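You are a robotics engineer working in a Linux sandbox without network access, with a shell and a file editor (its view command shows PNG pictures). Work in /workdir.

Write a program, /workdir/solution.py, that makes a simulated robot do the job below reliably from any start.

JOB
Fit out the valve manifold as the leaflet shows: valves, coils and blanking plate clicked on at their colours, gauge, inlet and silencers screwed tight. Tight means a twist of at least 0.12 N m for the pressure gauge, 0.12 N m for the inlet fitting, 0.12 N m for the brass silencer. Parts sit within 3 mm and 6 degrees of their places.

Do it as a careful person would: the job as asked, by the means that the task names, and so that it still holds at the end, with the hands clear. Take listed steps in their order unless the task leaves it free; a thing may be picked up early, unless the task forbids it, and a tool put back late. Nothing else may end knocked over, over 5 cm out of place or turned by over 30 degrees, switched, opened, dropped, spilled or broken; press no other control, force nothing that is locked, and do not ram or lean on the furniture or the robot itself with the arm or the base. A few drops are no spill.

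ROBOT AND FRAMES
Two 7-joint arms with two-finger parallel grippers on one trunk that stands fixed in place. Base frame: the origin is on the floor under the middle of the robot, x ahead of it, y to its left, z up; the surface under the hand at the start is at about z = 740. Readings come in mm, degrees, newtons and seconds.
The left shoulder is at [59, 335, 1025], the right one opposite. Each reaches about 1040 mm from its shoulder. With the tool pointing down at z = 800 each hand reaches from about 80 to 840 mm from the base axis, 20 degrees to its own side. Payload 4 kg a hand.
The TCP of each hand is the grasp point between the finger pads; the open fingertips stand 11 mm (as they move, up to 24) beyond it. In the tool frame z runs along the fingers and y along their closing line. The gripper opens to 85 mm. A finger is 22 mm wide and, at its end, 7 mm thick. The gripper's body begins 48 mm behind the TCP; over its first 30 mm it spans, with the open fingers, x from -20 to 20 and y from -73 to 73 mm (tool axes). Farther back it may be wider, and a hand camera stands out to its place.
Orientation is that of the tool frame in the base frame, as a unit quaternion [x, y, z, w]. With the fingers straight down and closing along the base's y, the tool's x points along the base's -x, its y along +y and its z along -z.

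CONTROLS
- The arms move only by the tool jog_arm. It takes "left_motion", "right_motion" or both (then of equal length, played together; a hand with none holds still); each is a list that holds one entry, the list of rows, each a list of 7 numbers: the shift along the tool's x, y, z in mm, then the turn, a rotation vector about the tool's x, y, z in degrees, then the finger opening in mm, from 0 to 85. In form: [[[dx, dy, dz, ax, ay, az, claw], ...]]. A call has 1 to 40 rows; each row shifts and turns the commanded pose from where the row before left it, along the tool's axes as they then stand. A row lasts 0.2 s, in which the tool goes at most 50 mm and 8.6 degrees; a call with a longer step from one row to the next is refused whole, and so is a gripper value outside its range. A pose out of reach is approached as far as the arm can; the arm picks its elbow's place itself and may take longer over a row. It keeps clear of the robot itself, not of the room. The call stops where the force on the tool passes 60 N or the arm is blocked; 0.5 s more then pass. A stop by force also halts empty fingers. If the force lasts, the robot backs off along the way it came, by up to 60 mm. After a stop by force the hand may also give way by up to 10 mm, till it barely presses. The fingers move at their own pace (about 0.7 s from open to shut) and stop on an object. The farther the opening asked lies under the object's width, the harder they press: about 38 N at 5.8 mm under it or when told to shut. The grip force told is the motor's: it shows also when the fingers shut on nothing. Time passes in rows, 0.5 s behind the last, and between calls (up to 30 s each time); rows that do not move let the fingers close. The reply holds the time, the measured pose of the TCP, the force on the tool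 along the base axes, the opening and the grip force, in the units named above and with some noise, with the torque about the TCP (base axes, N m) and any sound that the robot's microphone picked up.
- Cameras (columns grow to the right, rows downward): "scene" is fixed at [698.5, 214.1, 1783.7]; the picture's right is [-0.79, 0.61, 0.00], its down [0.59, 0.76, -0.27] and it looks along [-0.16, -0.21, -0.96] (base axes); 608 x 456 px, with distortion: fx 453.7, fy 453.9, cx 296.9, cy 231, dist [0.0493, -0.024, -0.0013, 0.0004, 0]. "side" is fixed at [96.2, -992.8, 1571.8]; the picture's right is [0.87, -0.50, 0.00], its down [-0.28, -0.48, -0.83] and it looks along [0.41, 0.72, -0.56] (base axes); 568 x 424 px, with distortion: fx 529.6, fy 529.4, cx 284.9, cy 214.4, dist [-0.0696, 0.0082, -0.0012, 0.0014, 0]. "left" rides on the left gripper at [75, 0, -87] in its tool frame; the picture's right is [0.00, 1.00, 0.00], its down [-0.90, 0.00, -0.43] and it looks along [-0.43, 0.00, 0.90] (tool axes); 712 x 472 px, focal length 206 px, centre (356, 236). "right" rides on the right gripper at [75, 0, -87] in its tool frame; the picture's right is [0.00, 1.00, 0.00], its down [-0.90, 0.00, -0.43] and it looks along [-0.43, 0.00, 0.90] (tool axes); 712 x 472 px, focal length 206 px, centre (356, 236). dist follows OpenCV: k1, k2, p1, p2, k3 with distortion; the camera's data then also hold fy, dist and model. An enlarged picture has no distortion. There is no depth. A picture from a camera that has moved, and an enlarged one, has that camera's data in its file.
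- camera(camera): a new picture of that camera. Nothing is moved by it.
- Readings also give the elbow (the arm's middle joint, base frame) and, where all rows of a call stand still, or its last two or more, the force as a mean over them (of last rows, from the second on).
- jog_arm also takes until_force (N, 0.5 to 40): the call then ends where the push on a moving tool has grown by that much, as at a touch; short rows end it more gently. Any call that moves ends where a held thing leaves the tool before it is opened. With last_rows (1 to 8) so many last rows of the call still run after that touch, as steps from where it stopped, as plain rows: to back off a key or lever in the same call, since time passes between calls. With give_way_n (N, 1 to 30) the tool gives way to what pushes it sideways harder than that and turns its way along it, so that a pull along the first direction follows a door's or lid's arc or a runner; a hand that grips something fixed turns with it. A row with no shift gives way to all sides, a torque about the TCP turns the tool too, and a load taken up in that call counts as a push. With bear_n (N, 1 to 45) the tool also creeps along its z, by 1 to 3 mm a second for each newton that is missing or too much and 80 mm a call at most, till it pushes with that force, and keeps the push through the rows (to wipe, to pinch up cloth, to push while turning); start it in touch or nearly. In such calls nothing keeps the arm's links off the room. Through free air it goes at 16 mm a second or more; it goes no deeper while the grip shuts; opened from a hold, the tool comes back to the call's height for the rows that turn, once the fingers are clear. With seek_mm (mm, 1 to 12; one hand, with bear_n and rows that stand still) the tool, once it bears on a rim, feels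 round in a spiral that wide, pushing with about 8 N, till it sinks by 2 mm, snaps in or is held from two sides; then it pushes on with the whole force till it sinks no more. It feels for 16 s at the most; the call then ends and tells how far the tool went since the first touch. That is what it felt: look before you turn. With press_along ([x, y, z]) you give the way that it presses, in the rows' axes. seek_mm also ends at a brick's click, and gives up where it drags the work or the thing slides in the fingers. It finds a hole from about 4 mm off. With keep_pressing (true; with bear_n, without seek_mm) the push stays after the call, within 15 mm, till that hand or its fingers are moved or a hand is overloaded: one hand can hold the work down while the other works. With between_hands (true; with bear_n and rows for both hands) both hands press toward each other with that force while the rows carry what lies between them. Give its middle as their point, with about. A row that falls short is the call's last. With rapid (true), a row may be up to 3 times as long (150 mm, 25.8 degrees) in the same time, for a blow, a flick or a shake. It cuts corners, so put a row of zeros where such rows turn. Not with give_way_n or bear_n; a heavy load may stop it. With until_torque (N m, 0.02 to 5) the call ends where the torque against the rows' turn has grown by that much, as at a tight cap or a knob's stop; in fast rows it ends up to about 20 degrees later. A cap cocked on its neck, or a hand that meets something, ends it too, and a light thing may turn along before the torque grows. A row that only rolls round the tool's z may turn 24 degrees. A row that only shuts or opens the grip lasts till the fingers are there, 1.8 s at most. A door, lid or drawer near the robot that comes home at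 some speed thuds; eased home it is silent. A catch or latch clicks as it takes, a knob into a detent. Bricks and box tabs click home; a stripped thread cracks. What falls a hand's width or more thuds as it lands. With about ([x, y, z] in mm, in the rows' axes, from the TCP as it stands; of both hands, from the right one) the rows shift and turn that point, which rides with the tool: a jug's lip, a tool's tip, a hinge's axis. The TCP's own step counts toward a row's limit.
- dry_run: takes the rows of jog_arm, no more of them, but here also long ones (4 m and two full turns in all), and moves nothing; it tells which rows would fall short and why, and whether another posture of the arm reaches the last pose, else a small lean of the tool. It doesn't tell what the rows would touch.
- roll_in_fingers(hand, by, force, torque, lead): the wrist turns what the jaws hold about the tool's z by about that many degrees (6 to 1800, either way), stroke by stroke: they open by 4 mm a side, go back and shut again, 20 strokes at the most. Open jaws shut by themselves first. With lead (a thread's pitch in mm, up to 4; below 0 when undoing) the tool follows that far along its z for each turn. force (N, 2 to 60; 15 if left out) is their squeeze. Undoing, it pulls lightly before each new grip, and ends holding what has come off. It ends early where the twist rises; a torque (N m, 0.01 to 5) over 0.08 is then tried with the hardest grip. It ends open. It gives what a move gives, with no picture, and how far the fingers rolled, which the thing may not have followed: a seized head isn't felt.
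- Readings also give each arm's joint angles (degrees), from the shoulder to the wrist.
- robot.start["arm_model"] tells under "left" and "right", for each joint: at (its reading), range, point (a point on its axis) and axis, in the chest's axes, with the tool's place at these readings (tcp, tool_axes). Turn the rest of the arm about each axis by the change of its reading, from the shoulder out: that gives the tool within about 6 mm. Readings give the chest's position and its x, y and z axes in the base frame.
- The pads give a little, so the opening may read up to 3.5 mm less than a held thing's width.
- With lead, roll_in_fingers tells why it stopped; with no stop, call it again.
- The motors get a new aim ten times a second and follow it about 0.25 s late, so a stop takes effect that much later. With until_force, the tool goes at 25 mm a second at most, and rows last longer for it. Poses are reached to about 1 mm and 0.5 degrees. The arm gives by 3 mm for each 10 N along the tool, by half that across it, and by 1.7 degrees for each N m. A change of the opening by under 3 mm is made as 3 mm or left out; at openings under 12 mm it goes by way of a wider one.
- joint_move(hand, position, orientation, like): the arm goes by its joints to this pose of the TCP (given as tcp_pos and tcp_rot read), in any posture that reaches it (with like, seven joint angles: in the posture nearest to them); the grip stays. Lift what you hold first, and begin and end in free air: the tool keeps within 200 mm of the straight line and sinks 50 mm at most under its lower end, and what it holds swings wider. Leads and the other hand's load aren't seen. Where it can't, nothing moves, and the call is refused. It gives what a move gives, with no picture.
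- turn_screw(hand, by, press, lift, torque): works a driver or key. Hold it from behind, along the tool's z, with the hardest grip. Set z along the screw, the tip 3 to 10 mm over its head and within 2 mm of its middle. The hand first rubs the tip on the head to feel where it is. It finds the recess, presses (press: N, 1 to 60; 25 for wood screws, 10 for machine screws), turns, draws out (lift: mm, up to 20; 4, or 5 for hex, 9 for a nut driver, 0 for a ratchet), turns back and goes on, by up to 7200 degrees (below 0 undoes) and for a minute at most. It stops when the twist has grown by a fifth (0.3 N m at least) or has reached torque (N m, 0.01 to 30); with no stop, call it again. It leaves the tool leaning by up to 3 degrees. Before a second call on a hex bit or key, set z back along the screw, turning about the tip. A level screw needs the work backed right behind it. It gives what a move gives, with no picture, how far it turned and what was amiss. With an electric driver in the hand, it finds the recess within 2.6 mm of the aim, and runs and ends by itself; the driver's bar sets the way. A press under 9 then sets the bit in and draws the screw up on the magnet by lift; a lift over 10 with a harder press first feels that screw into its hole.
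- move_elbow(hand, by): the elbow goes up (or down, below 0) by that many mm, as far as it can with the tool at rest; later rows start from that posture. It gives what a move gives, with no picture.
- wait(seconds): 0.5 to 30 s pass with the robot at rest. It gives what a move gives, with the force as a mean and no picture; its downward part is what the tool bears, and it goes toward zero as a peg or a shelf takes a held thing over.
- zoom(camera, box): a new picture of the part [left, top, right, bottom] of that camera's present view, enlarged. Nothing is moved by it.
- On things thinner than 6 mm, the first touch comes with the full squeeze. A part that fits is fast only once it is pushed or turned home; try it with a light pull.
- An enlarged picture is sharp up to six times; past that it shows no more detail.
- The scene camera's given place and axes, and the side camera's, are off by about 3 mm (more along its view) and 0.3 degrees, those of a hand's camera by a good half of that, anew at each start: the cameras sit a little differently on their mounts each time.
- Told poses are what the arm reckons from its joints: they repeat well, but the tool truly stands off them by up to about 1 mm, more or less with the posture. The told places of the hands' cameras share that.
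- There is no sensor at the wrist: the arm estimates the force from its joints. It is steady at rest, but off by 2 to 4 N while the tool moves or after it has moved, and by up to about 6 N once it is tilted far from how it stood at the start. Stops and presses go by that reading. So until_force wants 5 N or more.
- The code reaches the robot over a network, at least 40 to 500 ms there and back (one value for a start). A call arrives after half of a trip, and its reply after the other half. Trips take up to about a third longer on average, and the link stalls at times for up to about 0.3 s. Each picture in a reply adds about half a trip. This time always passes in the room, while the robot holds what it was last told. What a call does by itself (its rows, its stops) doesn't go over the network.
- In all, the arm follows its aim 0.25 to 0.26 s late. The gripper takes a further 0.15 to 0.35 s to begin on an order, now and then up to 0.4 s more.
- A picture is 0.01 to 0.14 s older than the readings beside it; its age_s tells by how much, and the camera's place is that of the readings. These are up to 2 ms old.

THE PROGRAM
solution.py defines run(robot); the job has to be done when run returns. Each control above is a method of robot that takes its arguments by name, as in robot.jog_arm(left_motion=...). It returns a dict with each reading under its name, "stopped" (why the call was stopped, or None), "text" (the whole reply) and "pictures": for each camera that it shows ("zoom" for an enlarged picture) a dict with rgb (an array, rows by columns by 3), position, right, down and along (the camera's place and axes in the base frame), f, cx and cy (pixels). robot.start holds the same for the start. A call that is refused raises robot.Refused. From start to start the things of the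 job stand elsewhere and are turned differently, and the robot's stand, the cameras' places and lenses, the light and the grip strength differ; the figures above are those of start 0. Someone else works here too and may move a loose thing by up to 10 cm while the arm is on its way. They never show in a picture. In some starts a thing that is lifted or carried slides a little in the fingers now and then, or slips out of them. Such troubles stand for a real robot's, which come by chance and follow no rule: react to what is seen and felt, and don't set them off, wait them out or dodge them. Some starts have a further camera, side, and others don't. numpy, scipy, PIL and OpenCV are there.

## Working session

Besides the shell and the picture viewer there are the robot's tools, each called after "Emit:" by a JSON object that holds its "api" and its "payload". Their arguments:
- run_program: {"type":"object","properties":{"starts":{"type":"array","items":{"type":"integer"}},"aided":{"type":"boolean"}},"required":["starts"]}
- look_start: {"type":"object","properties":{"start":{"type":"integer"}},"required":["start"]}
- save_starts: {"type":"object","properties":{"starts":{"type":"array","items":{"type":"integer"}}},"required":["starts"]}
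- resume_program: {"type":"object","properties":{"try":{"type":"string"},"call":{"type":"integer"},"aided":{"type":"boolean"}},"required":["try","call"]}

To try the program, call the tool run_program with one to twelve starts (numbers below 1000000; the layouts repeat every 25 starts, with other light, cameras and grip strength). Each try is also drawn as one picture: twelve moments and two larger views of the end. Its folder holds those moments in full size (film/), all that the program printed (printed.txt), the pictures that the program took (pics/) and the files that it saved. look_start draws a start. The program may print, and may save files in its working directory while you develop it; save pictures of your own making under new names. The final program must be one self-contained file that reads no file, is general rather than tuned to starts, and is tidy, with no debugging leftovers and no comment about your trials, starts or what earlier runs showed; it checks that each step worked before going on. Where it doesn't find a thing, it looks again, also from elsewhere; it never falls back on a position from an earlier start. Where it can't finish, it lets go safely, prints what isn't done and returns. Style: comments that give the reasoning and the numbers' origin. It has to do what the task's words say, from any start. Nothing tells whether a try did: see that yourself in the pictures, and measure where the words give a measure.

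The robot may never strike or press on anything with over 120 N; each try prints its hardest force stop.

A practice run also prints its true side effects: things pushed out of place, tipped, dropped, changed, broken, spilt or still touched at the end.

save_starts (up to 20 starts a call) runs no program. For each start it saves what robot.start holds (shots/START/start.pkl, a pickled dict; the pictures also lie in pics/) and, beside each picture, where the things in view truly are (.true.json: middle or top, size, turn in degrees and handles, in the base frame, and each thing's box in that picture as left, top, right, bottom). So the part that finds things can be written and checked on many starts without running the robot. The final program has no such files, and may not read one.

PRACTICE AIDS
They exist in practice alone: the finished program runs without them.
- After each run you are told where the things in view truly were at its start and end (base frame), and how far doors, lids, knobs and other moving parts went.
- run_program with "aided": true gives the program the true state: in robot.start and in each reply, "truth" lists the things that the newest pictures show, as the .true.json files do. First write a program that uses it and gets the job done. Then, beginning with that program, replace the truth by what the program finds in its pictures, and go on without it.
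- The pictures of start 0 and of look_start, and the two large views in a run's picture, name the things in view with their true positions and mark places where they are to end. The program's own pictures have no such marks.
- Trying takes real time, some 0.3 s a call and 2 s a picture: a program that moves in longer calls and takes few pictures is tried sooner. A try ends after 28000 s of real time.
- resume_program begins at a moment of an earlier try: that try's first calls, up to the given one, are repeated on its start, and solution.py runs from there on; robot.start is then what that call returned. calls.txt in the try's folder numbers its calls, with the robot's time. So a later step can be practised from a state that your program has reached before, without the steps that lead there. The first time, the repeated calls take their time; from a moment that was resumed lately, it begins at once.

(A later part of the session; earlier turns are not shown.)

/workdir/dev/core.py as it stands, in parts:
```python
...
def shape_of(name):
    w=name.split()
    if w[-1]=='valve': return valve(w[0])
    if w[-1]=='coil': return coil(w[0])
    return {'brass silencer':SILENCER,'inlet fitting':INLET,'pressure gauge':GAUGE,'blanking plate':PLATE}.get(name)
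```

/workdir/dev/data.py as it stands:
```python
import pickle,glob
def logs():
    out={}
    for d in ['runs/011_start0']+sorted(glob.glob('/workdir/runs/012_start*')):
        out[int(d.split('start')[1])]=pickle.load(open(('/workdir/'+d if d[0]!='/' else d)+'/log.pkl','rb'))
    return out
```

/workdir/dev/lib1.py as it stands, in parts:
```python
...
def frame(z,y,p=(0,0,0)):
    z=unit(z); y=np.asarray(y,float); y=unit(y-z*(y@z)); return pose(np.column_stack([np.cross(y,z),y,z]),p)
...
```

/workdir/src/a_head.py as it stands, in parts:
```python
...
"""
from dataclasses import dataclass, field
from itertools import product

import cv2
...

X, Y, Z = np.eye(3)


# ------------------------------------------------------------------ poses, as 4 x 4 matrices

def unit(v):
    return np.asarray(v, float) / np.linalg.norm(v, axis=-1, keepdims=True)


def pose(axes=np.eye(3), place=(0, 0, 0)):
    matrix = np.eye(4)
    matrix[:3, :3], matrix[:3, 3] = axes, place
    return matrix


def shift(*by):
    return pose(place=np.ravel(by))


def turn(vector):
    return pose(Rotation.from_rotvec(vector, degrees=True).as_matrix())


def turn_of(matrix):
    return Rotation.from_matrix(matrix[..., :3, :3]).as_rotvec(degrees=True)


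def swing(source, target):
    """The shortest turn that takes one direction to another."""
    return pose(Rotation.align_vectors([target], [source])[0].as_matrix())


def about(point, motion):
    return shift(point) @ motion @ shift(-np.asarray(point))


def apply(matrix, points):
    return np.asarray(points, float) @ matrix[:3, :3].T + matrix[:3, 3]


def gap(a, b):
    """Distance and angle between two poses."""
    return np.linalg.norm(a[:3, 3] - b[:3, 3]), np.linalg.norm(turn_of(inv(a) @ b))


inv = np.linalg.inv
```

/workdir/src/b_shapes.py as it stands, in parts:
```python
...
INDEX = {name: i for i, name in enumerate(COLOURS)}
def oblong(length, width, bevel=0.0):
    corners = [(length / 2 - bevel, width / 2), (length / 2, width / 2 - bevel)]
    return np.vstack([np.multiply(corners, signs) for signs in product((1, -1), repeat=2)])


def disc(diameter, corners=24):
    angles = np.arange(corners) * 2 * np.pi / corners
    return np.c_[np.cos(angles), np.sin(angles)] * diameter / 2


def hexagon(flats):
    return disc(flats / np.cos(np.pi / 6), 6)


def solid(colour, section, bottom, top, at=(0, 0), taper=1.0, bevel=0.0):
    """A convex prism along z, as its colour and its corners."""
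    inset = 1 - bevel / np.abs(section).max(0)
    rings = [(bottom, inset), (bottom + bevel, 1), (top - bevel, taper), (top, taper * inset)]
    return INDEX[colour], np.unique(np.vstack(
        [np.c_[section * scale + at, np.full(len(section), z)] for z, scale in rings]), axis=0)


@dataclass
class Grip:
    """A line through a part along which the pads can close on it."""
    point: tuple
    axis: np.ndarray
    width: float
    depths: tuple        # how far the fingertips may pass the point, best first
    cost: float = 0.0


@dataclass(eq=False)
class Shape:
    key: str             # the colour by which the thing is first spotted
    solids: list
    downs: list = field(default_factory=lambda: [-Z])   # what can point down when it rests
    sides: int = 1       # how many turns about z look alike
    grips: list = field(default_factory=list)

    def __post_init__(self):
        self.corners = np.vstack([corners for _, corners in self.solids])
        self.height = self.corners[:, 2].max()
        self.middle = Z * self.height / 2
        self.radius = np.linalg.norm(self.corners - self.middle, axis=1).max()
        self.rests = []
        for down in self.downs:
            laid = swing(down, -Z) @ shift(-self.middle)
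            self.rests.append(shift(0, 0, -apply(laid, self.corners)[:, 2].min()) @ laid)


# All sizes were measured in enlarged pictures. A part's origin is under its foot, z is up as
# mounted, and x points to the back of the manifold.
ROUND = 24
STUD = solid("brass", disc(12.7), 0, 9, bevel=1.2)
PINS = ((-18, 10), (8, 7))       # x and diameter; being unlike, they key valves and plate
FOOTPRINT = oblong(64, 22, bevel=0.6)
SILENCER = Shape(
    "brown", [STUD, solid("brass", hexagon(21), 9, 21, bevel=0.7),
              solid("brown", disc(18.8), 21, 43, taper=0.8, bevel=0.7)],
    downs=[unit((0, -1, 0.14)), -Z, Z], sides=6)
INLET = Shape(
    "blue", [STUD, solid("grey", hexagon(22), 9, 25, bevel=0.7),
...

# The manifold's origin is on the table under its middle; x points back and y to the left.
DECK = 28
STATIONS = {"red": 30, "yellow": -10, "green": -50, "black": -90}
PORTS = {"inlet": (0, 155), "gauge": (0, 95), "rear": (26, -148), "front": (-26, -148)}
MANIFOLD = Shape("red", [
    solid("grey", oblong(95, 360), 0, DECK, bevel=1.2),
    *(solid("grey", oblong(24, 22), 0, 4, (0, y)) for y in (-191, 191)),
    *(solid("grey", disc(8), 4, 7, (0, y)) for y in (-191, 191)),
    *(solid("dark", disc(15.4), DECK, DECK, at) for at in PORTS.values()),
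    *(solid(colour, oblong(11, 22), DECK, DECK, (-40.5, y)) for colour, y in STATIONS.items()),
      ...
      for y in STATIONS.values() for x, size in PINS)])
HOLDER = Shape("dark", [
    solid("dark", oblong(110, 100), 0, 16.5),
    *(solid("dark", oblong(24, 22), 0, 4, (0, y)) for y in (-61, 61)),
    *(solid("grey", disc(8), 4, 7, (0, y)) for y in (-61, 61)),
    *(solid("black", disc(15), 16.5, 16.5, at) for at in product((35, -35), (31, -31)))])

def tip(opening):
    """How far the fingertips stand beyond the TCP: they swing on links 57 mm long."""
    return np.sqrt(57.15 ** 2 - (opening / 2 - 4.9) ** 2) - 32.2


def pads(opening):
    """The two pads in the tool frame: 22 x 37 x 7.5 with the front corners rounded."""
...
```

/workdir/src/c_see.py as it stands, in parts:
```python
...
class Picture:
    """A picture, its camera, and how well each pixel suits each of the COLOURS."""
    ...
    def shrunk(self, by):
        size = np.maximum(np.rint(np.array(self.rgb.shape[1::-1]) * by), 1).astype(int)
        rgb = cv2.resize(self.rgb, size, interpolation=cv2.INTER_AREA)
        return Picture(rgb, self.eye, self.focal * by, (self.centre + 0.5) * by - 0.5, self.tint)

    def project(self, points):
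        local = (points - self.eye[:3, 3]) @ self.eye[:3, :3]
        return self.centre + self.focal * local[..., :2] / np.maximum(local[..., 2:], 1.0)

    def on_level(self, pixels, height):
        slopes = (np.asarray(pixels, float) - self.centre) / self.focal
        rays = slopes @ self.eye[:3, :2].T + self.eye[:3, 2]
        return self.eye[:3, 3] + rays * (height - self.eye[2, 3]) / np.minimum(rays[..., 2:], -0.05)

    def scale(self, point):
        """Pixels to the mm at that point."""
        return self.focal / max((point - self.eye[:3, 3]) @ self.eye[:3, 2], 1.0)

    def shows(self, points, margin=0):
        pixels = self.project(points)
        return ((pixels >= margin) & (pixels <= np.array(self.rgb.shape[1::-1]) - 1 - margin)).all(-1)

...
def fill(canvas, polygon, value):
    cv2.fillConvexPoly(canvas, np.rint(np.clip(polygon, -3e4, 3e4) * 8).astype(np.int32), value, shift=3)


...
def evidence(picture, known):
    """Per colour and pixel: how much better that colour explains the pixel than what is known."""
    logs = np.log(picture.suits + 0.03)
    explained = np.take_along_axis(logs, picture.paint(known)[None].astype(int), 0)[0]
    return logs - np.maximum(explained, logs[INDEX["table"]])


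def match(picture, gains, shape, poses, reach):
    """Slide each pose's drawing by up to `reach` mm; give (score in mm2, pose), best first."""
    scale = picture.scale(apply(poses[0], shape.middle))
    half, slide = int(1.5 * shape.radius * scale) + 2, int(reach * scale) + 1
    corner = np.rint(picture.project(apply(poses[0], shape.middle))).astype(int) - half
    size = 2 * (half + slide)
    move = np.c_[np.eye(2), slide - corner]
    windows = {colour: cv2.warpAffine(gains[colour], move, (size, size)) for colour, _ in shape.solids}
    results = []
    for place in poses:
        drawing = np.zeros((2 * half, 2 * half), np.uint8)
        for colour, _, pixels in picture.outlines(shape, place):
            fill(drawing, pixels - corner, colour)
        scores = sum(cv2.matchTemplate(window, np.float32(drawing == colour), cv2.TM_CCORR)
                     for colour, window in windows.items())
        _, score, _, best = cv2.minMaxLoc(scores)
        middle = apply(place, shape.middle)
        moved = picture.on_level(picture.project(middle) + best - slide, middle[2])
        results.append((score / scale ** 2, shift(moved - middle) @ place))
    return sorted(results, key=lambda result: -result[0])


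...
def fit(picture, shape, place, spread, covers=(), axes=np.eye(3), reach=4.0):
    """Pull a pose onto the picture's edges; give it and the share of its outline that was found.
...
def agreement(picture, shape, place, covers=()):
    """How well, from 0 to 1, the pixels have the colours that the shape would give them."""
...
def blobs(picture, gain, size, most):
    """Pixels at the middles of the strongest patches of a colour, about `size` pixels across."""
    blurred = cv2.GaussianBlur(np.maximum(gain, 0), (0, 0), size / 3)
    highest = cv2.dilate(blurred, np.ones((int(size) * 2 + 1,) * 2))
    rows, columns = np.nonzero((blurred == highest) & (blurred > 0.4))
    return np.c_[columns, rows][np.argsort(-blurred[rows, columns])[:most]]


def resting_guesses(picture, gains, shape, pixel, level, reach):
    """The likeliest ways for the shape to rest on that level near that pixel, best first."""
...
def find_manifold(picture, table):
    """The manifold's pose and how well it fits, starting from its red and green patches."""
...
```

```bash
cd /workdir && python - <<'E'
s=open('src/b_shapes.py').read()
a=s.index('@dataclass\nclass Grip'); b=s.index("# The manifold's origin")
s=s[:a]+'''@dataclass
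class Grip:
    """A line through a part along which the pads can close on it."""
    point: tuple
    axis: np.ndarray
    width: float
    cost: float = 0.0
    depths: tuple = (6, 4, 2)     # how far the fingertips may pass the line, best first


@dataclass(eq=False)
class Shape:
    key: str                      # the colour by which the thing is first spotted
    solids: list
    steady: tuple = (-Z,)         # what may point down when we put it on the table
    other: tuple = ()             # what else may point down after a fall
    sides: int = 1                # how many turns about z look alike
    grips: tuple = ()

    def __post_init__(self):
        self.corners = np.vstack([corners for _, corners in self.solids])
        self.height = self.corners[:, 2].max()
        self.middle = Z * self.height / 2
        self.radius = np.linalg.norm(self.corners - self.middle, axis=1).max()
        self.rests = []
        for down in (*self.steady, *self.other):
            laid = swing(down, -Z) @ shift(-self.middle)
            self.rests.append(shift(0, 0, -apply(laid, self.corners)[:, 2].min()) @ laid)


# All sizes were measured in enlarged pictures. A part's origin is under its foot, z is up as
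# mounted, and x points to the back of the manifold. A hexagon has its corners along x.
ROUND = 24
PINS = ((-18, 10), (8, 7))        # x and diameter; being unlike, they key valves and plate
STUD = solid("brass", disc(12.7), 0, 9, bevel=1.2)
FOOTPRINT = oblong(64, 22, bevel=0.6)
SOCKETS = [solid("dark", disc(size + 2), 0, 0, (x, 0)) for x, size in PINS]
FLAT = (6, 3, 0, -2)              # on a flat face the tips need not reach the middle

SILENCER = Shape(
    "brown", [STUD, solid("brass", hexagon(21), 9, 21, bevel=0.7),
              solid("brown", disc(18.8), 21, 43, taper=0.8, bevel=0.7)],
    steady=[unit((0, -1, 0.14))], other=[-Z, Z], sides=6,
    grips=[Grip((0, 0, 16), X, 24.2), Grip((0, 0, 16), Y, 21),
           Grip((0, 0, 34), X, 16.6, cost=0.5), Grip((0, 0, 21.5), Z, 43, cost=0.6)])
INLET = Shape(
    "blue", [STUD, solid("grey", hexagon(22), 9, 25, bevel=0.7),
             solid("blue", disc(18), 25, 33, bevel=0.7)],
    steady=[-Y], other=[-Z, Z], sides=6,
    grips=[Grip((0, 0, 17), X, 25.4), Grip((0, 0, 17), Y, 22), Grip((0, 0, 16.5), Z, 33, cost=0.6)])
GAUGE = Shape(
    "black", [STUD, solid("brass", disc(18), 9, 19), solid("black", disc(40), 19, 39, bevel=1.3),
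              solid("white", disc(36.5), 39, 39)],
    steady=[-Z, -Y], other=[Z, unit((0, -1, -0.7))], sides=ROUND, grips=[Grip((0, 0, 29), X, 40)])
PLATE = Shape(
    "black", [solid("black", FOOTPRINT, 0, 16, bevel=0.6),
              solid("white", oblong(10.5, 16.5), 16, 16, (-24, 0))],
    steady=[-Z, Y, -Y], other=[Z],
    grips=[Grip((0, 0, 8), X, 64, depths=FLAT[1:]), Grip((0, 0, 8), Y, 22, 0.1, FLAT[1:]),
           Grip((0, 0, 8), Z, 16, 0.1, FLAT[1:])])


def valve(colour):
    return Shape(
        colour, [solid("grey", FOOTPRINT, 0, 24, bevel=0.5), solid(colour, FOOTPRINT, 24, 30, bevel=0.5),
                 *(solid("blue", disc(10.2), 30, 35, (x, 0), bevel=0.5) for x in (-23, -10)),
                 solid("grey", disc(9), 30, 58, (17, 0), bevel=1.3), *SOCKETS],
        steady=[-Z, Y, -Y], other=[X, -X],
        grips=[Grip((0, 0, 17), X, 64, depths=FLAT), Grip((0, 0, 17), Y, 22, 0.05, FLAT),
               Grip((-14, 0, 17.5), Z, 35, cost=0.4)])


def coil(colour):
    return Shape(
        colour, [solid("black", disc(24), 0, 14, bevel=0.5), solid(colour, disc(24), 14, 26, bevel=0.5)],
        steady=[-Z, -Y], other=[Z], sides=ROUND, grips=[Grip((0, 0, 15), X, 24)])


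'''+s[b:]
s+='''
def hand_boxes(width, opening):
    """Boxes (tool frame, lowest and highest corner) round the hand as it shuts from `opening`.

    The first four are the fingers; sizes are from the robot's data and from pictures of the hand.
    """
    front, knuckle, inner, outer = tip(width), tip(opening) - 38, width / 2, opening / 2
    pairs = [((-11, inner, front - 6.5), (11, outer + 7.5, front)),
             ((-11, inner, knuckle), (11, outer + 13.5, front - 6.5)),
             ((-19, inner + 2, -48), (19, outer + 33, knuckle))]
    boxes = [np.sort(np.multiply(box, (1, side, 1)), axis=0) for box in pairs for side in (1, -1)]
    return boxes + [np.array(box) for box in (
        ((-20, -75, -100), (20, 75, -48)),        # links
        ((-57, -15, -130), (98, 15, -87)),        # camera and connector
        ((-46, -46, -330), (46, 46, -100)))]      # wrist


def hand_shape(opening):
    """What of the hand can be in its own camera's way."""
    return Shape("black", [(INDEX["black"], np.array(list(product(*box.T))))
                           for box in hand_boxes(opening, opening)[:7]])

'''
open('src/b_shapes.py','w').write(s)
s=open('src/c_see.py').read()
s=s.replace('''    half, slide = int(1.5 * shape.radius * scale) + 2, int(reach * scale) + 1
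    corner = np.rint(picture.project(apply(poses[0], shape.middle))).astype(int) - half
''','''    centre = picture.project(apply(poses[0], shape.middle))
    extent = max(abs(picture.project(apply(place, shape.corners)) - centre).max() for place in poses)
    half, slide = int(min(extent, 200)) + 2, int(reach * scale) + 1
    corner = np.rint(centre).astype(int) - half
''')
open('src/c_see.py','w').write(s)
s=open('src/a_head.py').read()
s=s.replace("from dataclasses import dataclass, field\n","from dataclasses import dataclass\nfrom functools import cache\n")
s=s.replace('''

inv = np.linalg.inv
''','').replace("X, Y, Z = np.eye(3)\n",'''X, Y, Z = np.eye(3)
inv, norm = np.linalg.inv, np.linalg.norm


class Setback(Exception):
    """A step did not work out; the hand is empty and the step may be tried again."""
''')
open('src/a_head.py','w').write(s)
E
sed -i 's/np\.linalg\.norm(/norm(/g' src/*.py
cat > src/d_arm.py <<'E'

# ------------------------------------------------------------------ moving an arm

DOWN = pose(np.c_[-X, Y, -Z])
# The hand camera in the tool frame and its lens, from the robot's data.
LENS = pose(np.c_[Y, (-0.903, 0, -0.43), (-0.43, 0, 0.903)], (75, 0, -87))
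FOCAL, FRAME = 206.0, np.array((712, 472))
UPPER_ARM, FOREARM, WRIST = 421, 314, 310      # lengths between the joints of the arm model
OPEN = 85
# Pressing down, the arm gives 1 mm for 1.35 N and is pushed 0.24 mm outward meanwhile.
STIFFNESS, CREEP = 1.35, 0.24


def ramp(value, easy, limit):
    """A cost that is 0 up to `easy`, 1 at `limit`, and endless beyond."""
    share = np.maximum((value - easy) / (limit - easy), 0)
    return np.where(share > 1, np.inf, share ** 2)


class Arm:
    def __init__(self, robot, side):
        self.robot, self.side = robot, side
        self.outward = Y if side == "left" else -Y
        chest = pose(np.transpose(robot.start["chest axes"]), robot.start["chest position"])
        self.shoulder = apply(chest, robot.start["arm_model"][side]["point"][1])
        self.claw = OPEN
        self.lens_error, self.tint = np.zeros(3), None
        self.clicked = False
        self.read(robot.start)

    def read(self, reply):
        def reading(name):
            return np.array(reply[f"{self.side}_{name}"], float)
        self.pose = pose(Rotation.from_quat(reading("tcp_rot")).as_matrix(), reading("tcp_pos"))
        self.force, self.elbow, self.width = reading("contact_force"), reading("elbow"), float(reading("width"))
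        self.clicked |= "snap" in str(reply.get("heard"))
        return reply

    def wrist_angles(self, tools, elbow=None):
        """Shoulder-to-wrist distance, the wrist's bend, and its roll, which ends at +-175."""
        fingers = tools[..., :3, 2]
        span = tools[..., :3, 3] - WRIST * fingers - self.shoulder
        length = norm(span, axis=-1, keepdims=True)
        if elbow is None:
            # The arm holds its elbow up and about 20 degrees outward.
            ahead, lean = span / length, Z + 0.35 * self.outward
            along = (UPPER_ARM ** 2 - FOREARM ** 2 + length ** 2) / (2 * length)
            aside = unit(lean - ahead * (ahead @ lean)[..., None])
            elbow = self.shoulder + ahead * along + aside * np.sqrt(np.maximum(UPPER_ARM ** 2 - along ** 2, 0))
        forearm = unit(self.shoulder + span - elbow)
        hinge = np.cross(forearm, fingers)
        bend = np.arctan2(norm(hinge, axis=-1), (forearm * fingers).sum(-1))
        roll = np.arctan2((hinge * tools[..., :3, 0]).sum(-1), -(hinge * tools[..., :3, 1]).sum(-1))
        return length[..., 0], np.degrees(bend), np.degrees(roll)

    def strain(self, tools):
        """How near these poses are to the arm's limits; endless where it can't get there."""
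        length, bend, roll = self.wrist_angles(tools)
        wrist_x = tools[..., 0, 3] - WRIST * tools[..., 0, 2]
        return (0.5 * ramp(length, 670, 726) + 0.5 * ramp(-length, -380, -300)
                + 0.5 * ramp(bend, 90, 110) + ramp(-bend, -45, -18)      # a straight wrist may flip
                + 0.6 * ramp(abs(roll), 125, 165) + ramp(-wrist_x, -330, -230))   # clear of the trunk

    def rows(self, poses):
        return [[*step[:3, 3].tolist(), *turn_of(step).tolist(), float(self.claw)]
                for step in (inv(a) @ b for a, b in zip(poses, poses[1:]))]

    def reaches(self, path):
        reply = self.robot.dry_run(**{f"{self.side}_motion": [self.rows([self.pose, *path])]})
        return "row" not in str(reply.get(f"{self.side} hand would fall short"))

    def follow(self, path, pace=45.0, rest=0, **options):
        """Go straight from pose to pose at `pace` mm a row; give the reason if stopped."""
        poses = [self.pose]
        for end in path:
            start = poses[-1]
            distance, angle = gap(start, end)
            count = int(max(distance / pace, angle / 8.0)) + 1      # a row may turn 8.6 degrees
            poses += [shift((end - start)[:3, 3] * share) @ start @ turn(turn_of(inv(start) @ end) * share)
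                      for share in np.arange(1, count + 1) / count]
        rows = self.rows(poses + poses[-1:] * rest)
        for first in range(0, len(rows), 40):
            motion = {f"{self.side}_motion": [rows[first:first + 40]]}
            stopped = self.read(self.robot.jog_arm(**motion, **options))["stopped"]
            if stopped:
                return stopped
        return None

    def nudge(self, by, **options):
        return self.follow([shift(by) @ self.pose], rest=1, **options)

    def settle(self, target, within=0.3):
        """Go to a pose nearby and take out what the arm falls short."""
        for _ in range(3):
            distance, angle = gap(self.pose, target)
            if distance < within and angle < 0.4:
                break
            self.follow([target], pace=15, rest=2)

    def feel_down(self, target):
        """Go to a pose below; stop at a touch. Give how far short the tool ended."""
        for _ in range(2):
            free = self.force
            if not self.follow([target], pace=5, rest=1, until_force=8):
                break
            # The force reading drifts as the arm moves, so a stop is not always a touch.
            if norm(self.force - free) > 6:
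                break
        return self.pose[2, 3] - target[2, 3]

    def grip(self, opening):
        self.claw = min(opening, OPEN)
        self.follow([self.pose])

    def press(self, force, depth, until_click=False):
        """Push down in short steps until the force or depth is reached, then let the push go.

        Gives how far down the tool went.
        """
        start, free, ordered = self.pose[:3, 3], self.force, np.zeros(3)
        inward = unit((self.shoulder - start) * (1, 1, 0))
        for _ in range(20):
            load, sunk = self.force - free, start[2] - self.pose[2, 3]
            if load[2] > force - 1 or sunk > depth - 0.3 or (until_click and self.clicked):
                break
            down = np.clip(min((force - load[2]) / STIFFNESS, depth - sunk), 1.5, 5)
            step = -Z * down
            if -ordered[2] - sunk > 1:      # in touch: keep the push from turning sideways
                step = step + CREEP * down * inward + 0.1 * load * (1, 1, 0)
            ordered += step
            if self.nudge(step):
                return start[2] - self.pose[2, 3]
        sunk = start[2] - self.pose[2, 3]
        self.nudge(self.pose[:3, 3] - start - ordered)
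        return sunk

    def travel(self, target, level, load=None):
        """Rise, cross with hand and load above `level`, and stop over the target."""
        points = np.array([corner for box in hand_boxes(0, OPEN) for corner in product(*box.T)])
        points = points if load is None else np.vstack([points, load])

        def lifted(tool):
            return shift(0, 0, max(level - apply(tool, points)[:, 2].min(), 0)) @ tool

        # An orientation is a lean from straight down and a roll; the roll can go either way round.
        start = self.pose
        leans = [turn_of(swing(-Z, tool[:3, 2])) for tool in (start, target)]
        rolls = [turn_of(inv(turn(lean) @ DOWN) @ tool)[2] for lean, tool in zip(leans, (start, target))]
        wanted = self.wrist_angles(target)[2] - self.wrist_angles(start, self.elbow)[2]
        roll = wanted + (rolls[1] - rolls[0] - wanted + 180) % 360 - 180
        count = int(max(gap(start, target)[0] / 90, abs(roll) / 24, norm(leans[1] - leans[0]) / 16)) + 1

        def route(roll, bow):
            return [lifted(shift(start[:3, 3] * (1 - t) + target[:3, 3] * t)
                           @ turn(leans[0] * (1 - t) ** bow + leans[1] * t ** bow)
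                           @ DOWN @ turn(Z * (rolls[0] + roll * t)))
                    for t in np.linspace(0, 1, count + 1)]

        # With a bow the hand straightens up on the way, which keeps the wrist bent.
        routes = sorted((route(roll, bow) for bow in (1, 2, 3)),
                        key=lambda path: np.minimum(self.strain(np.array(path)), 3).round(1).sum())
        for path in [*routes, route(roll - 360 * np.sign(roll), 2)]:
            if self.reaches([*path, target]):
                stopped = self.follow(path, rest=1)
                if stopped:
                    raise Setback(f"the {self.side} arm was stopped: {stopped}")
                self.settle(path[-1], within=3)
                return
        raise Setback(f"the {self.side} arm can't reach the pose")

    def picture(self, points=None, box=None):
        """An enlarged picture of those points, or of that box of the camera's frame."""
        if box is None:
            local = apply(inv(self.pose @ LENS), points)
            pixels = np.clip(FRAME / 2 + FOCAL * local[:, :2] / np.maximum(local[:, 2:], 1), 0, FRAME)
            # Pictures are sharp up to six times.
            size = FRAME * np.clip((np.ptp(pixels, axis=0) / FRAME).max(), 1 / 6, 1)
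            corner = np.clip((pixels.min(0) + pixels.max(0) - size) / 2, 0, FRAME - size)
            box = np.rint([*corner, *(corner + size)]).astype(int).tolist()
        shot = self.read(self.robot.zoom(camera=self.side, box=list(box)))["pictures"]["zoom"]
        rgb = np.ascontiguousarray(shot["rgb"], np.uint8)
        if self.tint is None:       # the first picture shows mostly the table
            self.tint = np.median(rgb.reshape(-1, 3), axis=0)
        eye = pose(np.c_[shot["right"], shot["down"], shot["along"]],
                   shot["position"] + self.pose[:3, :3] @ self.lens_error)
        return Picture(rgb, eye, shot["f"], np.array((shot["cx"], shot["cy"])) - 0.5, self.tint)

    def calibrate(self):
        """The camera sits a few mm off its told place; the open pads show by how much."""
        self.lens_error = np.zeros(3)
        shape = pads(self.width)
        picture = self.picture(apply(self.pose, shape.corners * 1.15))
        seen, quality = fit(picture, shape, self.pose, (3, 3, 3, 0, 0, 0), axes=self.pose[:3, :3], reach=5)
        self.lens_error = -(inv(self.pose) @ seen)[:3, 3]
        return quality > 0.45

    def body(self):
        return hand_shape(self.width), self.pose

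E
cat > src/e_plan.py <<'E'

# ------------------------------------------------------------------ choosing grasps

ROOMY, TIGHT = 16, 8        # by how much the fingers open wider than the part
HOVER = 90                  # about how high over a grasp the hand crosses


def surface(box, spacing):
    grid = np.stack(np.meshgrid(*(np.linspace(low, high, int((high - low) / spacing) + 2)
                                  for low, high in box.T)), -1).reshape(-1, 3)
    return grid[(np.isclose(grid, box[0]) | np.isclose(grid, box[1])).any(1)]


@cache
def hand_points(width, slack):
    """Points on the fingers, close together, and on the rest of the hand, farther apart."""
    boxes = hand_boxes(width, min(width + slack, OPEN))
    fingers = [surface(box, 6) for box in boxes[:4]]
    rest = [surface(box, 18) for box in boxes[4:-1]] + [surface(boxes[-1], 60)]
    return np.float32(np.vstack(fingers)), np.float32(np.vstack(rest))


class Relief:
    """The height of whatever stands on the table, on a 1 mm grid."""
    CORNER, SIZE = np.array((100, -900)), (1000, 1800)

    def __init__(self, table, bodies):
        self.table, self.grown = table, {}
        self.heights = np.full(self.SIZE, table, np.float32)
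        solids = [apply(place, corners) for shape, place in bodies for _, corners in shape.solids]
        for points in sorted(solids, key=lambda points: points[:, 2].max()):
            hull = cv2.convexHull(np.float32(points[:, 1::-1] - self.CORNER[::-1]))[:, 0]
            fill(self.heights, hull, float(points[:, 2].max()))

    def at(self, points, margin=0):
        """The greatest height within `margin` of each point."""
        if margin not in self.grown:
            kernel = cv2.getStructuringElement(cv2.MORPH_ELLIPSE, (2 * margin + 1,) * 2)
            self.grown[margin] = cv2.dilate(self.heights, kernel)
        rows, columns = (np.clip(points[..., k] - np.float32(self.CORNER[k] - 0.5), 0, self.SIZE[k] - 1)
                         .astype(np.int32) for k in (0, 1))
        return self.grown[margin][rows, columns]

    def admits(self, tools, width, slack):
        """Which poses the hand can come down to; nothing overhangs, so the way is free too."""
        fingers, rest = hand_points(width, slack)
        free = np.ones(len(tools), bool)
        for points, margin, headroom in ((fingers, 4 if slack == ROOMY else 2, 0.8), (rest, 9, 4)):
            for batch in np.array_split(np.nonzero(free)[0], len(tools) // 2000 + 1):
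                some = np.float32(tools[batch])
                placed = (some[:, :3, :3] @ points.T + some[:, :3, 3:]).transpose(0, 2, 1)
                free[batch] = (placed[..., 2] > self.at(placed, margin) + headroom).all(1)
        return free

    def free_spots(self, radius):
        """Bare places in front of the robot where a part can be put down: right, middle, left."""
        room = cv2.distanceTransform(np.uint8(self.heights < self.table + 1), cv2.DIST_L2, 5)
        spots = []
        for side in (-200, 0, 200):
            grid = np.array(list(product(range(370, 540, 10), range(side - 90, side + 100, 10))))
            space = room[tuple((grid - self.CORNER).T)]
            best = np.argmax(np.minimum(space, 90) - 0.2 * norm(grid - (450, side), axis=1))
            if space[best] > radius + 10:
                spots.append(np.r_[grid[best], self.table])
        return spots


@cache
def grasps(shape):
    """Every way to hold the part: tool poses in its frame, their widths, and their costs."""
    found = []
    for grip in shape.grips:
        across = np.roll(grip.axis, 1)
        for angle, side, (rank, depth), aside in product(
                np.arange(0, 360, 7.5), (1, -1), enumerate(grip.depths), (0, 4, -4)):
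            y, z = side * grip.axis, turn(grip.axis * angle)[:3, :3] @ across
            tool = pose(np.c_[np.cross(y, z), y, z], grip.point) @ shift(aside, 0, depth - tip(grip.width))
            # No bit of the part may be where the fingers or the palm are.
            local = apply(inv(tool), shape.corners)
            if not any(((local > box[0] + 0.5) & (local < box[1] - 0.5)).all(1).any()
                       for box in hand_boxes(grip.width, grip.width + ROOMY)):
                found.append((tool, grip.width, grip.cost + 0.05 * rank + 0.03 * abs(aside)))
    return tuple(np.array(column) for column in zip(*found))


@dataclass
class Step:
    """One pick and place."""
    arm: Arm
    tool: np.ndarray        # where the tool takes the part
    held: np.ndarray        # the part's pose in the tool frame
    width: float
    slack: float
    target: np.ndarray      # where the part is put
    final: bool             # whether that is its seat


class Planner:
    """Finds the cheapest chain of picks that brings a part from where it lies to its goal.

    A grasp that is free at two poses of the part links them. Each pick costs 1, and awkward or
    cramped ones more; free spots on the table serve to turn the part or to change hands.
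    """

    def __init__(self, arms, relief, shape, goal, shunned):
        self.arms, self.relief, self.shape, self.shunned = arms, relief, shape, shunned
        self.tools, self.widths, self.own_cost = grasps(shape)
        self.goals = self.alike(goal, ROUND if shape.sides > 1 else 1)
        # The last pick decides how true the part goes in: it should be a firm and upright one,
        # with the camera on the upper side, from where it sees both part and seat.
        tools = self.goals[:, None] @ self.tools
        self.finish = (self.costs(self.goals) + self.own_cost
                       + (0.3 * (1 + tools[..., 2, 2]) + 0.5 * np.maximum(-tools[..., 2, 0], 0))[:, None])
        self.stages = self.detour = None

    @staticmethod
    def alike(place, count):
        return np.array([place @ turn(Z * 360 * k / count) for k in range(count)])

    def costs(self, places):
        """The cost of each grasp by each arm with the part at each place; endless if not free."""
        costs = np.full((len(places), len(self.arms), len(self.tools)), np.inf)
        for width in np.unique(self.widths):
            ups = np.einsum("pi,gij->pgj", places[:, 2, :3], self.tools[:, :3, :3])
            # The jaws close about level, and past 55 degrees of lean the hand meets the table.
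            place, grasp = np.nonzero((abs(ups[..., 1]) < 0.35) & (ups[..., 2] < -0.57) & (self.widths == width))
            tools = places[place] @ self.tools[grasp]
            cost = np.array([arm.strain(shift(0, 0, HOVER) @ tools) + arm.strain(tools) / 2 for arm in self.arms])
            cost += 2 * abs(tools[:, 2, 1]) + 0.2 * (1 + tools[:, 2, 2])
            for slack, price in ((TIGHT, np.inf), (ROOMY, 0.25)):
                open_ = np.nonzero(np.isfinite(cost.min(0)))[0]
                cost[:, open_[~self.relief.admits(tools[open_], width, slack)]] += price
            for arm, tool in self.shunned:
                near = (norm(tools[:, :3, 3] - tool[:3, 3], axis=1) < 25) & (
                    np.einsum("nij,ij->n", tools[:, :3, :3], tool[:3, :3]) > 2.7)     # within 30 degrees
                cost[self.arms.index(arm), near] += 0.7
            costs[place, :, grasp] = cost.T
        return costs

    def plan_detours(self):
        rests = self.shape.rests[:len(self.shape.steady)]
        self.stages = np.array([shift(spot) @ turn(Z * yaw) @ rest for spot, rest, yaw in product(
            self.relief.free_spots(self.shape.radius), rests, range(0, 360, 30))]).reshape(-1, 4, 4)
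        costs = self.costs(self.stages)
        onward = self.finish.min(0)
        for _ in range(2):
            worth = 1 + (costs + self.own_cost + onward).min((1, 2))
            self.detour = costs + worth[:, None, None]
            onward = np.minimum(onward, self.detour.min(0, initial=np.inf))

    def first_step(self, place, like=None):
        """The first pick of the best chain; `like` is a step to keep to if it is about as good."""
        places = self.alike(place, self.shape.sides)
        costs = self.costs(places) + self.own_cost
        if like:
            tools = places[:, None] @ self.tools
            near = np.einsum("pgij,ij->pg", tools[..., :3, :3], like.tool[:3, :3]) > 2.9
            costs[:, self.arms.index(like.arm)] -= 0.2 * near
        onward = direct = self.finish.min(0)
        if (costs + direct).min() > 1 and self.stages is None:
            self.plan_detours()
        if self.stages is not None:
            onward = np.minimum(direct, self.detour.min(0, initial=np.inf))
        if not np.isfinite((costs + onward).min()):
            raise Setback("there is no room to take it")
        variant, arm, grasp = np.unravel_index(np.argmin(costs + onward), costs.shape)
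        final = direct[arm, grasp] <= onward[arm, grasp]
        targets, prices = (self.goals, self.finish) if final else (self.stages, self.detour)
        tool, width = places[variant] @ self.tools[grasp], self.widths[grasp]
        slack = ROOMY if self.relief.admits(tool[None], width, ROOMY)[0] else TIGHT
        return Step(self.arms[arm], tool, inv(self.tools[grasp]), width, slack,
                    targets[np.argmin(prices[:, arm, grasp])], final)

E
cat > src/f_job.py <<'E'

# ------------------------------------------------------------------ the job

TIGHTENING = 0.3            # N m: well over the 0.12 asked, as the arm's torque reading is rough
PITCH = 1.337               # of the G1/4 threads; 4 mm of it are left when a stud stands in its port
CLICK_FORCE = 36            # push fits take up to 30 N
WIDE = (146, 0, 566, 278)   # the part of a hand camera's frame that the open fingers leave free
# Where the TCP goes to look over the table, as (x, y towards the arm's own side).
LOOKOUTS = (((590, 260),), ((470, 150), (620, 450)), ((680, 120), (450, 430)))


@dataclass(eq=False)
class Part:
    name: str
    shape: Shape
    seat: tuple             # where its foot ends, in the manifold's frame
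    entry: float            # how far above that it first meets the manifold or stem
    proud: float            # how far above that it stands before it is fastened
    spanner: tuple = None   # for a screw: the fingertips' height on it, and its width there
    thumb: tuple = None     # for a push fit: where the fingertips press, and the jaws' axis
    base: "Part" = None     # what it sits on, if not on the manifold
    place: np.ndarray = None
    fast: bool = False


def parts_in_order():
    """The leaflet's steps: silencers, inlet, gauge, valves, blanking plate, coils."""
    def screw(name, shape, port, spanner):
        return Part(name, shape, (*PORTS[port], DECK - 9), 9, 4, spanner=spanner)

    colours = ("red", "yellow", "green")
    # On a valve the fingertips straddle its ports and stem.
    valves = [Part(f"{colour} valve", valve(colour), (0, STATIONS[colour], DECK), 8, 1, thumb=((0, 0, 30), Y))
              for colour in colours]
    coils = [Part(f"{colour} coil", coil(colour), (17, STATIONS[colour], DECK + 30), 28, 1,
                  thumb=((0, 0, 26), X), base=base) for colour, base in zip(colours, valves)]
    return [screw("rear silencer", SILENCER, "rear", (13, 21)), screw("front silencer", SILENCER, "front", (13, 21)),
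            screw("inlet fitting", INLET, "inlet", (14, 22)), screw("pressure gauge", GAUGE, "gauge", (24, 40)),
            *valves,
            Part("blanking plate", PLATE, (0, STATIONS["black"], DECK), 8, 1, thumb=((-5, 0, 16), X)),
            *coils]


class Job:
    def __init__(self, robot):
        self.robot = robot
        self.arms = [Arm(robot, "left"), Arm(robot, "right")]
        self.parts = parts_in_order()
        self.table = 740.0          # as told; measured once the manifold is found
        self.manifold = None
        self.fixtures = []          # (shape, pose) of what is fixed to the table
        self.holes = []             # where a stud can stand in a hole
        self.shunned = []           # (arm, tool pose) of tries that went wrong

    # ---- what is where

    def bodies(self, without=None):
        loose = [(part.shape, part.place) for part in self.parts if part is not without and part.place is not None]
        return self.fixtures + loose

    def covers(self, arm, without):
        """What may hide the thing looked at: the hand, and other parts."""
        return [arm.body(), *self.bodies(without)[len(self.fixtures):]]

    def seat(self, part):
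        return self.manifold @ shift(part.seat)

    def level(self):
        """The height at which things are carried: over a valve stem, mounted or not."""
        tops = [apply(part.place, part.shape.corners)[:, 2].max() for part in self.parts if part.place is not None]
        return max([self.table + 58, *tops]) + 15

    def levels_under(self, picture, pixel):
        """The heights on which a thing seen at that pixel could be standing."""
        levels = [self.table]
        for shape, place in self.fixtures[:2]:
            low, high = shape.solids[0][1].min(0), shape.solids[0][1].max(0)
            spot = apply(inv(place), picture.on_level(pixel, self.table + high[2] + 15))
            if (spot[:2] > low[:2] - 5).all() and (spot[:2] < high[:2] + 5).all():
                levels.append(self.table + high[2])
        return levels + [hole[2] for hole in self.holes
                         if norm(picture.on_level(pixel, hole[2] + 25)[:2] - hole[:2]) < 15]

    def recognise(self, arm, shape, near, part=None, expected=None):
        """Take a close picture round that point; give the shape's pose there, or None."""
        picture = arm.picture(near + (shape.radius + 14) * np.r_[np.eye(3), -np.eye(3)])
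        if not picture.shows(near):
            return None
        coarse = picture.shrunk(min(0.9 / picture.scale(near), 1))
        gains, pixel = evidence(coarse, self.bodies(part)), coarse.project(near)
        guesses = sorted((guess for level in self.levels_under(coarse, pixel)
                          for guess in resting_guesses(coarse, gains, shape, pixel, level, 16)),
                         key=lambda guess: -guess[0])
        starts = ([] if expected is None else [expected]) + [place for _, place in guesses[:4]]
        covers = [arm.body()]

        def tried(start, spread):
            place, quality = fit(picture, shape, start, spread, covers)
            return quality + agreement(picture, shape, place, covers), quality, place

        # From afar the camera's own tilt hides the height; a round thing's turn can't be seen.
        score, quality, place = max((tried(start, (5, 5, 0.5, 0, 0, 15)) for start in starts),
                                    key=lambda result: result[0])
        # It may lean on something rather than lie flat.
        leaning = tried(place, (5, 5, 3, 10, 10, 15))
        if leaning[0] > score + 0.1:
            score, quality, place = leaning
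        return place if quality > 0.38 and score > 1.0 else None

    def spot(self, views, shape, part=None):
        """Find the shape in wide pictures, and make sure of it in a close one."""
        candidates = []
        for arm, picture in views:
            gains = evidence(picture, self.bodies(part))
            pixels = blobs(picture, gains[INDEX[shape.key]], 10, 40)
            # Farther out than this lie the neighbours' things and the leaflet.
            local = apply(inv(self.manifold), picture.on_level(pixels, self.table + 15))
            for pixel in pixels[(abs(local[:, 1]) < 570) & (local[:, 0] < 230)][:5]:
                candidates += [(*resting_guesses(picture, gains, shape, pixel, level, shape.radius * 0.8)[0], arm)
                               for level in self.levels_under(picture, pixel)]
        refuted = []
        for score, place, arm in sorted(candidates, key=lambda candidate: -candidate[0]):
            middle = apply(place, shape.middle)
            if score < 300 or len(refuted) == 3:
                break
            if not any(other is arm and norm(middle - point) < 15 for other, point in refuted):
                found = self.recognise(arm, shape, middle, part)
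                if found is not None:
                    return found
                refuted.append((arm, middle))
        return None

    def lookouts(self):
        """Pairs of wide pictures of the table, from one pair of places after the other."""
        for x, y in (spot for spots in LOOKOUTS for spot in spots):
            views = []
            for arm in self.arms:
                self.stand(arm, X * x + arm.outward * y + Z * (self.table + 380))
            for arm in self.arms:
                views.append((arm, arm.picture(box=WIDE)))
            yield views

    def find_fixtures(self):
        for views in self.lookouts():
            if not all([arm.calibrate() for arm in self.arms]):
                continue
            quality, place = max((find_manifold(picture, self.table) for _, picture in views),
                                 key=lambda found: found[0])
            if quality > 0.3:
                break
        else:
            raise Setback("the manifold is not in sight")
        self.manifold = place
        self.table = place[2, 3]
        leaflet = self.find_leaflet(views)
        self.fixtures = [(MANIFOLD, place)]
        holder = self.spot(views, HOLDER)
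        # Each hand measures its end of the manifold from close by.
        fits = []
        for arm in self.arms:
            end = apply(place, arm.outward * 70)
            self.use(arm)
            self.stand(arm, end - X * 30 + Z * 160)
            picture = arm.picture(end + Z * DECK + np.c_[oblong(110, 260), np.zeros(8)])
            fits.append(fit(picture, MANIFOLD, place, (4, 4, 4, 0, 0, 1), [arm.body()]))
        good = [found for found, quality in fits if quality > 0.5] or [place]
        self.manifold = shift(np.mean(good, axis=0)[:3, 3]) @ turn(np.mean(turn_of(np.array(good)), axis=0))
        self.table = self.manifold[2, 3]
        self.fixtures = [(MANIFOLD, self.manifold)]
        self.holes = [apply(self.manifold, (*at, DECK - 5)) for at in PORTS.values()]
        if holder is not None:
            holder[2, 3] = self.table
            self.fixtures.append((HOLDER, holder))
            self.holes += [apply(holder, (*at, 7)) for at in HOLDER_HOLES]
        self.keep_out = leaflet

    def find_leaflet(self, views):
        """A steep ramp that rises from the foot of the white sheet behind the manifold."""
        feet = []
        for _, picture in views:
            white = np.uint8(picture.suits[INDEX["white"]] > picture.suits[INDEX["table"]] + 0.05)
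            rows, columns = np.nonzero(cv2.morphologyEx(white, cv2.MORPH_OPEN, np.ones((3, 81), np.uint8)))
            local = apply(inv(self.manifold), picture.on_level(np.c_[columns, rows], self.table))
            feet += list(local[(local[:, 0] > 100) & (abs(local[:, 1]) < 150), 0])
        if not feet:
            return []
        steps = [solid("white", oblong(600, 900), 0, 25 * (k + 1), (min(feet) + 297 + 8 * k, 0)) for k in range(12)]
        return [(Shape("white", steps), self.manifold)]

    def survey(self, wanted):
        """Find all loose parts anew, looking on from elsewhere until the wanted one is seen."""
        loose = [part for part in self.parts if not part.fast]
        for part in loose:
            part.place = None
        # The big and gaudy ones first: what is found no longer misleads the search for the rest.
        loose.sort(key=lambda part: (part.shape.key in ("black", "blue"), -part.shape.radius))
        for views in self.lookouts():
            for part in loose:
                if part.place is None:
                    part.place = self.spot(views, part.shape, part)
            if wanted.place is not None:
                return
        raise Setback("it is nowhere in sight")

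    def look_at(self, arm, part):
        """Measure the part from where the hand hovers; it may have been moved meanwhile."""
        arm.grip(OPEN)
        part.place = self.recognise(arm, part.shape, apply(part.place, part.shape.middle), part, part.place)
        if part.place is None:
            raise Setback("it is no longer where it was")

    def seated(self, part, above):
        """Whether the part stands in its seat, that far above its final height."""
        error = inv(self.seat(part)) @ part.place
        square = error[2, 2] if part.shape.sides > 1 else min(error[0, 0], error[2, 2])
        return norm(error[:2, 3]) < 3 and abs(error[2, 3] - above) < 3 and square > np.cos(np.radians(6))

    # ---- moving

    def stand(self, arm, place):
        """Bring the empty hand there, pointing down, with the wrist well inside its range."""
        away = place - arm.shoulder
        heading = np.degrees(np.arctan2(away[1], away[0])) + 12 * arm.outward[1]
        target = shift(place) @ turn(Z * heading) @ DOWN
        arm.claw = OPEN if arm.pose[2, 3] > self.level() else arm.claw
        if gap(arm.pose, target)[0] > 3:
            arm.travel(target, self.level())
        if arm.width < OPEN - 1:
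            arm.grip(OPEN)

    def park(self, arm):
        self.stand(arm, X * 400 + arm.outward * 480 + Z * (self.table + 320))

    def use(self, arm):
        for other in self.arms:
            if other is not arm:
                self.park(other)

    def relief(self, part):
        return Relief(self.table, self.bodies(part) + self.keep_out)

    def carry(self, part):
        """Take the part one step on: to its seat, or to a spot from where that can be done."""
        relief = self.relief(part)
        planner = Planner(self.arms, relief, part.shape, shift(0, 0, part.proud) @ self.seat(part), self.shunned)
        step = planner.first_step(part.place)
        try:
            for _ in range(3):
                self.use(step.arm)
                step.arm.travel(step.tool, self.level())
                self.look_at(step.arm, part)
                looked, step = step, planner.first_step(part.place, like=step)
                distance, angle = gap(looked.tool, step.tool)
                if step.arm is looked.arm and distance < 15 and angle < 25:
                    break
            else:
                raise Setback("it doesn't look the same twice")
            self.pick(part, step)
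        except Setback:
            self.shunned.append((step.arm, step.tool))
            raise
        part.place = None
        try:
            (self.insert if step.final else self.put_down)(part, step, relief)
        except Setback:
            self.shunned.append((step.arm, step.target @ inv(step.held)))
            self.let_go(step.arm, step.width, relief)
            raise

    def pick(self, part, step):
        arm = step.arm
        arm.claw = min(step.width + step.slack, OPEN)
        arm.travel(step.tool, self.level())
        if arm.feel_down(step.tool) > 3:
            part.place = None
            raise Setback("the fingers met something on the way down")
        arm.settle(step.tool, within=0.7)
        arm.grip(0)
        # The pads give up to 3.5 mm, and a hexagon may roll from its corners onto its flats.
        if not step.width - 6 < arm.width < step.width + 2.5:
            arm.grip(step.width + step.slack)
            part.place = None
            raise Setback("the fingers did not close on it")

    def look_in_hand(self, part, step, also=()):
        """Measure how the part sits in the fingers now; give the picture."""
        arm, shape = step.arm, part.shape
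        if arm.width < step.width - 6:
            raise Setback("it slipped out of the fingers")
        expected = arm.pose @ step.held
        corners = apply(expected, shape.middle + (shape.corners - shape.middle) * 1.5)
        picture = arm.picture(np.vstack([corners, *also]))
        covers, axes = [arm.body()], arm.pose[:3, :3]

        def tried(start, spread, reach):
            place, quality = fit(picture, shape, start, spread, covers, axes, reach)
            return quality + agreement(picture, shape, place, covers), quality, place

        # The jaws centre and square the part; it can only slide and pivot between the pads.
        score, quality, place = tried(expected, (1, 0.3, 1, 1, 2, 1), 3)
        for drop, pivot in product((0, 5, 10), (0, 15, -15)):
            start = shift(0, 0, -drop) @ arm.pose @ about(Z * 10, turn(Y * pivot)) @ step.held
            slid = tried(start, (4, 0.5, 4, 2, 15, 2), 5)
            if slid[0] > score + 0.06:
                score, quality, place = slid
        if quality < 0.35 or (shape is PLATE and tried(place @ turn(Z * 180), (1, 0.3, 1, 1, 2, 1), 3)[0] > score):
            raise Setback("it doesn't sit in the fingers as it should")
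        step.held = inv(arm.pose) @ place
        return picture

    def tool_for(self, part, step, target):
        """The tool pose that brings the held part to the target; a round one turns least."""
        place = step.arm.pose @ step.held
        if part.shape.sides > 1:
            target = shift(target[:3, 3] - place[:3, 3]) @ about(place[:3, 3], swing(place[:3, 2], target[:3, 2])) @ place
        return target @ inv(step.held)

    def fly(self, part, step):
        step.arm.travel(step.target @ inv(step.held), self.level(), apply(step.held, part.shape.corners))

    def release(self, step, relief):
        arm = step.arm
        roomy = relief.admits(shift(0, 0, 2) @ arm.pose[None], step.width, ROOMY)[0]
        arm.grip(step.width + (ROOMY if roomy else TIGHT))
        arm.nudge(Z * 45, pace=15)

    def put_down(self, part, step, relief):
        arm = step.arm
        self.fly(part, step)
        self.look_in_hand(part, step)
        tool = shift(0, 0, 0.3) @ self.tool_for(part, step, step.target)
        while not relief.admits(shift(0, 0, 0.8) @ tool[None], step.width, TIGHT)[0]:
            tool = shift(0, 0, 1) @ tool
        arm.follow([shift(0, 0, arm.pose[2, 3] - tool[2, 3]) @ tool])
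        if arm.feel_down(tool) > 4:
            raise Setback("something is on the spot where it was to be put")
        part.place = arm.pose @ step.held
        self.release(step, relief)
        # It has dropped and levelled by the little that was left.
        part.place = shift(0, 0, step.target[2, 3] - part.place[2, 3]) @ about(
            part.place[:3, 3], swing(part.place[:3, :3] @ step.target[2, :3], Z)) @ part.place

    def insert(self, part, step, relief):
        arm = step.arm
        base = part.base or Part("manifold", MANIFOLD, (0, 0, 0), 0, 0)
        self.fly(part, step)
        seat = self.seat(part)
        for attempt in range(3):
            # Part and seat are measured in one picture, so the arm's own errors drop out.
            if arm.feel_down(shift(0, 0, part.entry + 22) @ self.tool_for(part, step, seat)) > 3:
                raise Setback("something is over its seat")
            around = seat[:3, 3] + np.c_[oblong(*((80, 30) if part.base else (100, 90))), np.zeros(8)]
            picture = self.look_in_hand(part, step, [around])
            covers = [*self.covers(arm, base), (part.shape, arm.pose @ step.held)]
            found, quality = fit(picture, base.shape, self.seat(base), (1.5, 1.5, 1, 0, 0, 0.2), covers, reach=3)
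            if quality > 0.35:
                seat = found @ shift(np.subtract(part.seat, base.seat))
            tool = self.tool_for(part, step, seat)
            if not relief.admits(shift(0, 0, part.proud + 2) @ tool[None], step.width, TIGHT)[0]:
                raise Setback("held like this it can't be put in")
            arm.settle(shift(0, 0, part.entry + 2.5) @ tool)
            depth = arm.pose[2, 3] - tool[2, 3] - part.proud
            arm.clicked = False
            if arm.press(14, depth + 0.5) > depth - 2:
                break
            arm.nudge(Z * (tool[2, 3] + part.entry + 24 - arm.pose[2, 3]), pace=10)
        else:
            raise Setback("it doesn't go in")
        self.release(step, relief)
        part.place = shift(0, 0, part.proud) @ shift(self.seat(part)[:3, 3] - seat[:3, 3]) @ tool @ step.held

    def let_go(self, arm, width, relief):
        """Set whatever the hand holds down on a bare spot, as it is, and draw back."""
        if arm.claw == 0 and arm.width > 5:
            arm.nudge(Z * max(self.level() + 45 - arm.pose[2, 3], 0), pace=15)
            for spot in sorted(relief.free_spots(45), key=lambda spot: norm(spot - arm.pose[:3, 3])):
                low = pose(arm.pose[:3, :3], spot + Z * 15)
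                try:
                    arm.travel(shift(0, 0, 10) @ low, self.level() + 20)
                except Setback:
                    continue
                arm.feel_down(low)
                break
            else:
                arm.feel_down(shift(0, 0, self.table + 15 - arm.pose[2, 3]) @ arm.pose)
            arm.nudge(Z * 1.5)
        arm.grip(max(arm.width, width) + ROOMY)
        arm.nudge(Z * 45, pace=15)

    # ---- fastening

    def fasten(self, part):
        """Look at the part from above, then screw it tight or press it home."""
        def easiest(place):
            point, opening, axis = (((0, 0, part.spanner[0]), part.spanner[1], Y) if part.spanner
                                    else (part.thumb[0], 13, part.thumb[1]))
            upright = about(place[:3, 3], swing(place[:3, 2], Z)) @ place if part.spanner else pose(
                self.manifold[:3, :3], place[:3, 3])
            turns = range(0, 360, 60 if part.spanner else 180)
            tools = [upright @ shift(point) @ turn(Z * angle) @ pose(np.c_[np.cross(axis, -Z), axis, -Z])
                     @ shift(0, 0, -tip(opening)) for angle in turns]
            return min(product(self.arms, tools), key=lambda option: (
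                option[0].strain(shift(0, 0, 50) @ option[1]) + gap(option[0].pose, option[1])[1] / 1000
                + norm(option[0].shoulder - place[:3, 3]) / 2000))

        arm, tool = easiest(part.place)
        self.use(arm)
        arm.travel(tool, self.level())
        self.look_at(arm, part)
        if not self.seated(part, part.proud):
            raise Setback("it is not in its seat")
        arm, tool = easiest(part.place)
        (self.screw if part.spanner else self.click)(arm, part, tool)
        part.fast = True

    def screw(self, arm, part, tool):
        arm.claw = part.spanner[1] + 12
        arm.travel(tool, self.level())
        if arm.feel_down(tool) > 3:
            raise Setback("the fingers met something on the way down")
        arm.settle(tool)
        for _ in range(2):
            reply = arm.read(self.robot.roll_in_fingers(hand=arm.side, by=1800, force=15, torque=TIGHTENING,
                                                        lead=PITCH))
            if reply["stopped"]:
                break
        arm.claw = part.spanner[1] + 12
        arm.nudge(Z * 45, pace=15)
        part.place = shift(0, 0, -part.proud) @ part.place
        if "torque asked" not in str(reply["stopped"]):
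            raise Setback("it did not come tight")

    def click(self, arm, part, tool):
        arm.claw = 13
        arm.travel(tool, self.level())
        above = shift(0, 0, 4) @ tool
        arm.feel_down(above)
        arm.settle(above, within=0.5)
        arm.clicked = False
        arm.press(CLICK_FORCE, 10, until_click=True)
        arm.nudge(Z * 45, pace=15)
        if not arm.clicked:
            raise Setback("it did not click")
        part.place = self.seat(part)

    # ---- the whole

    def mount(self, part):
        self.shunned = []
        for _ in range(12):
            try:
                if part.place is None:
                    self.survey(part)
                if self.seated(part, part.proud):
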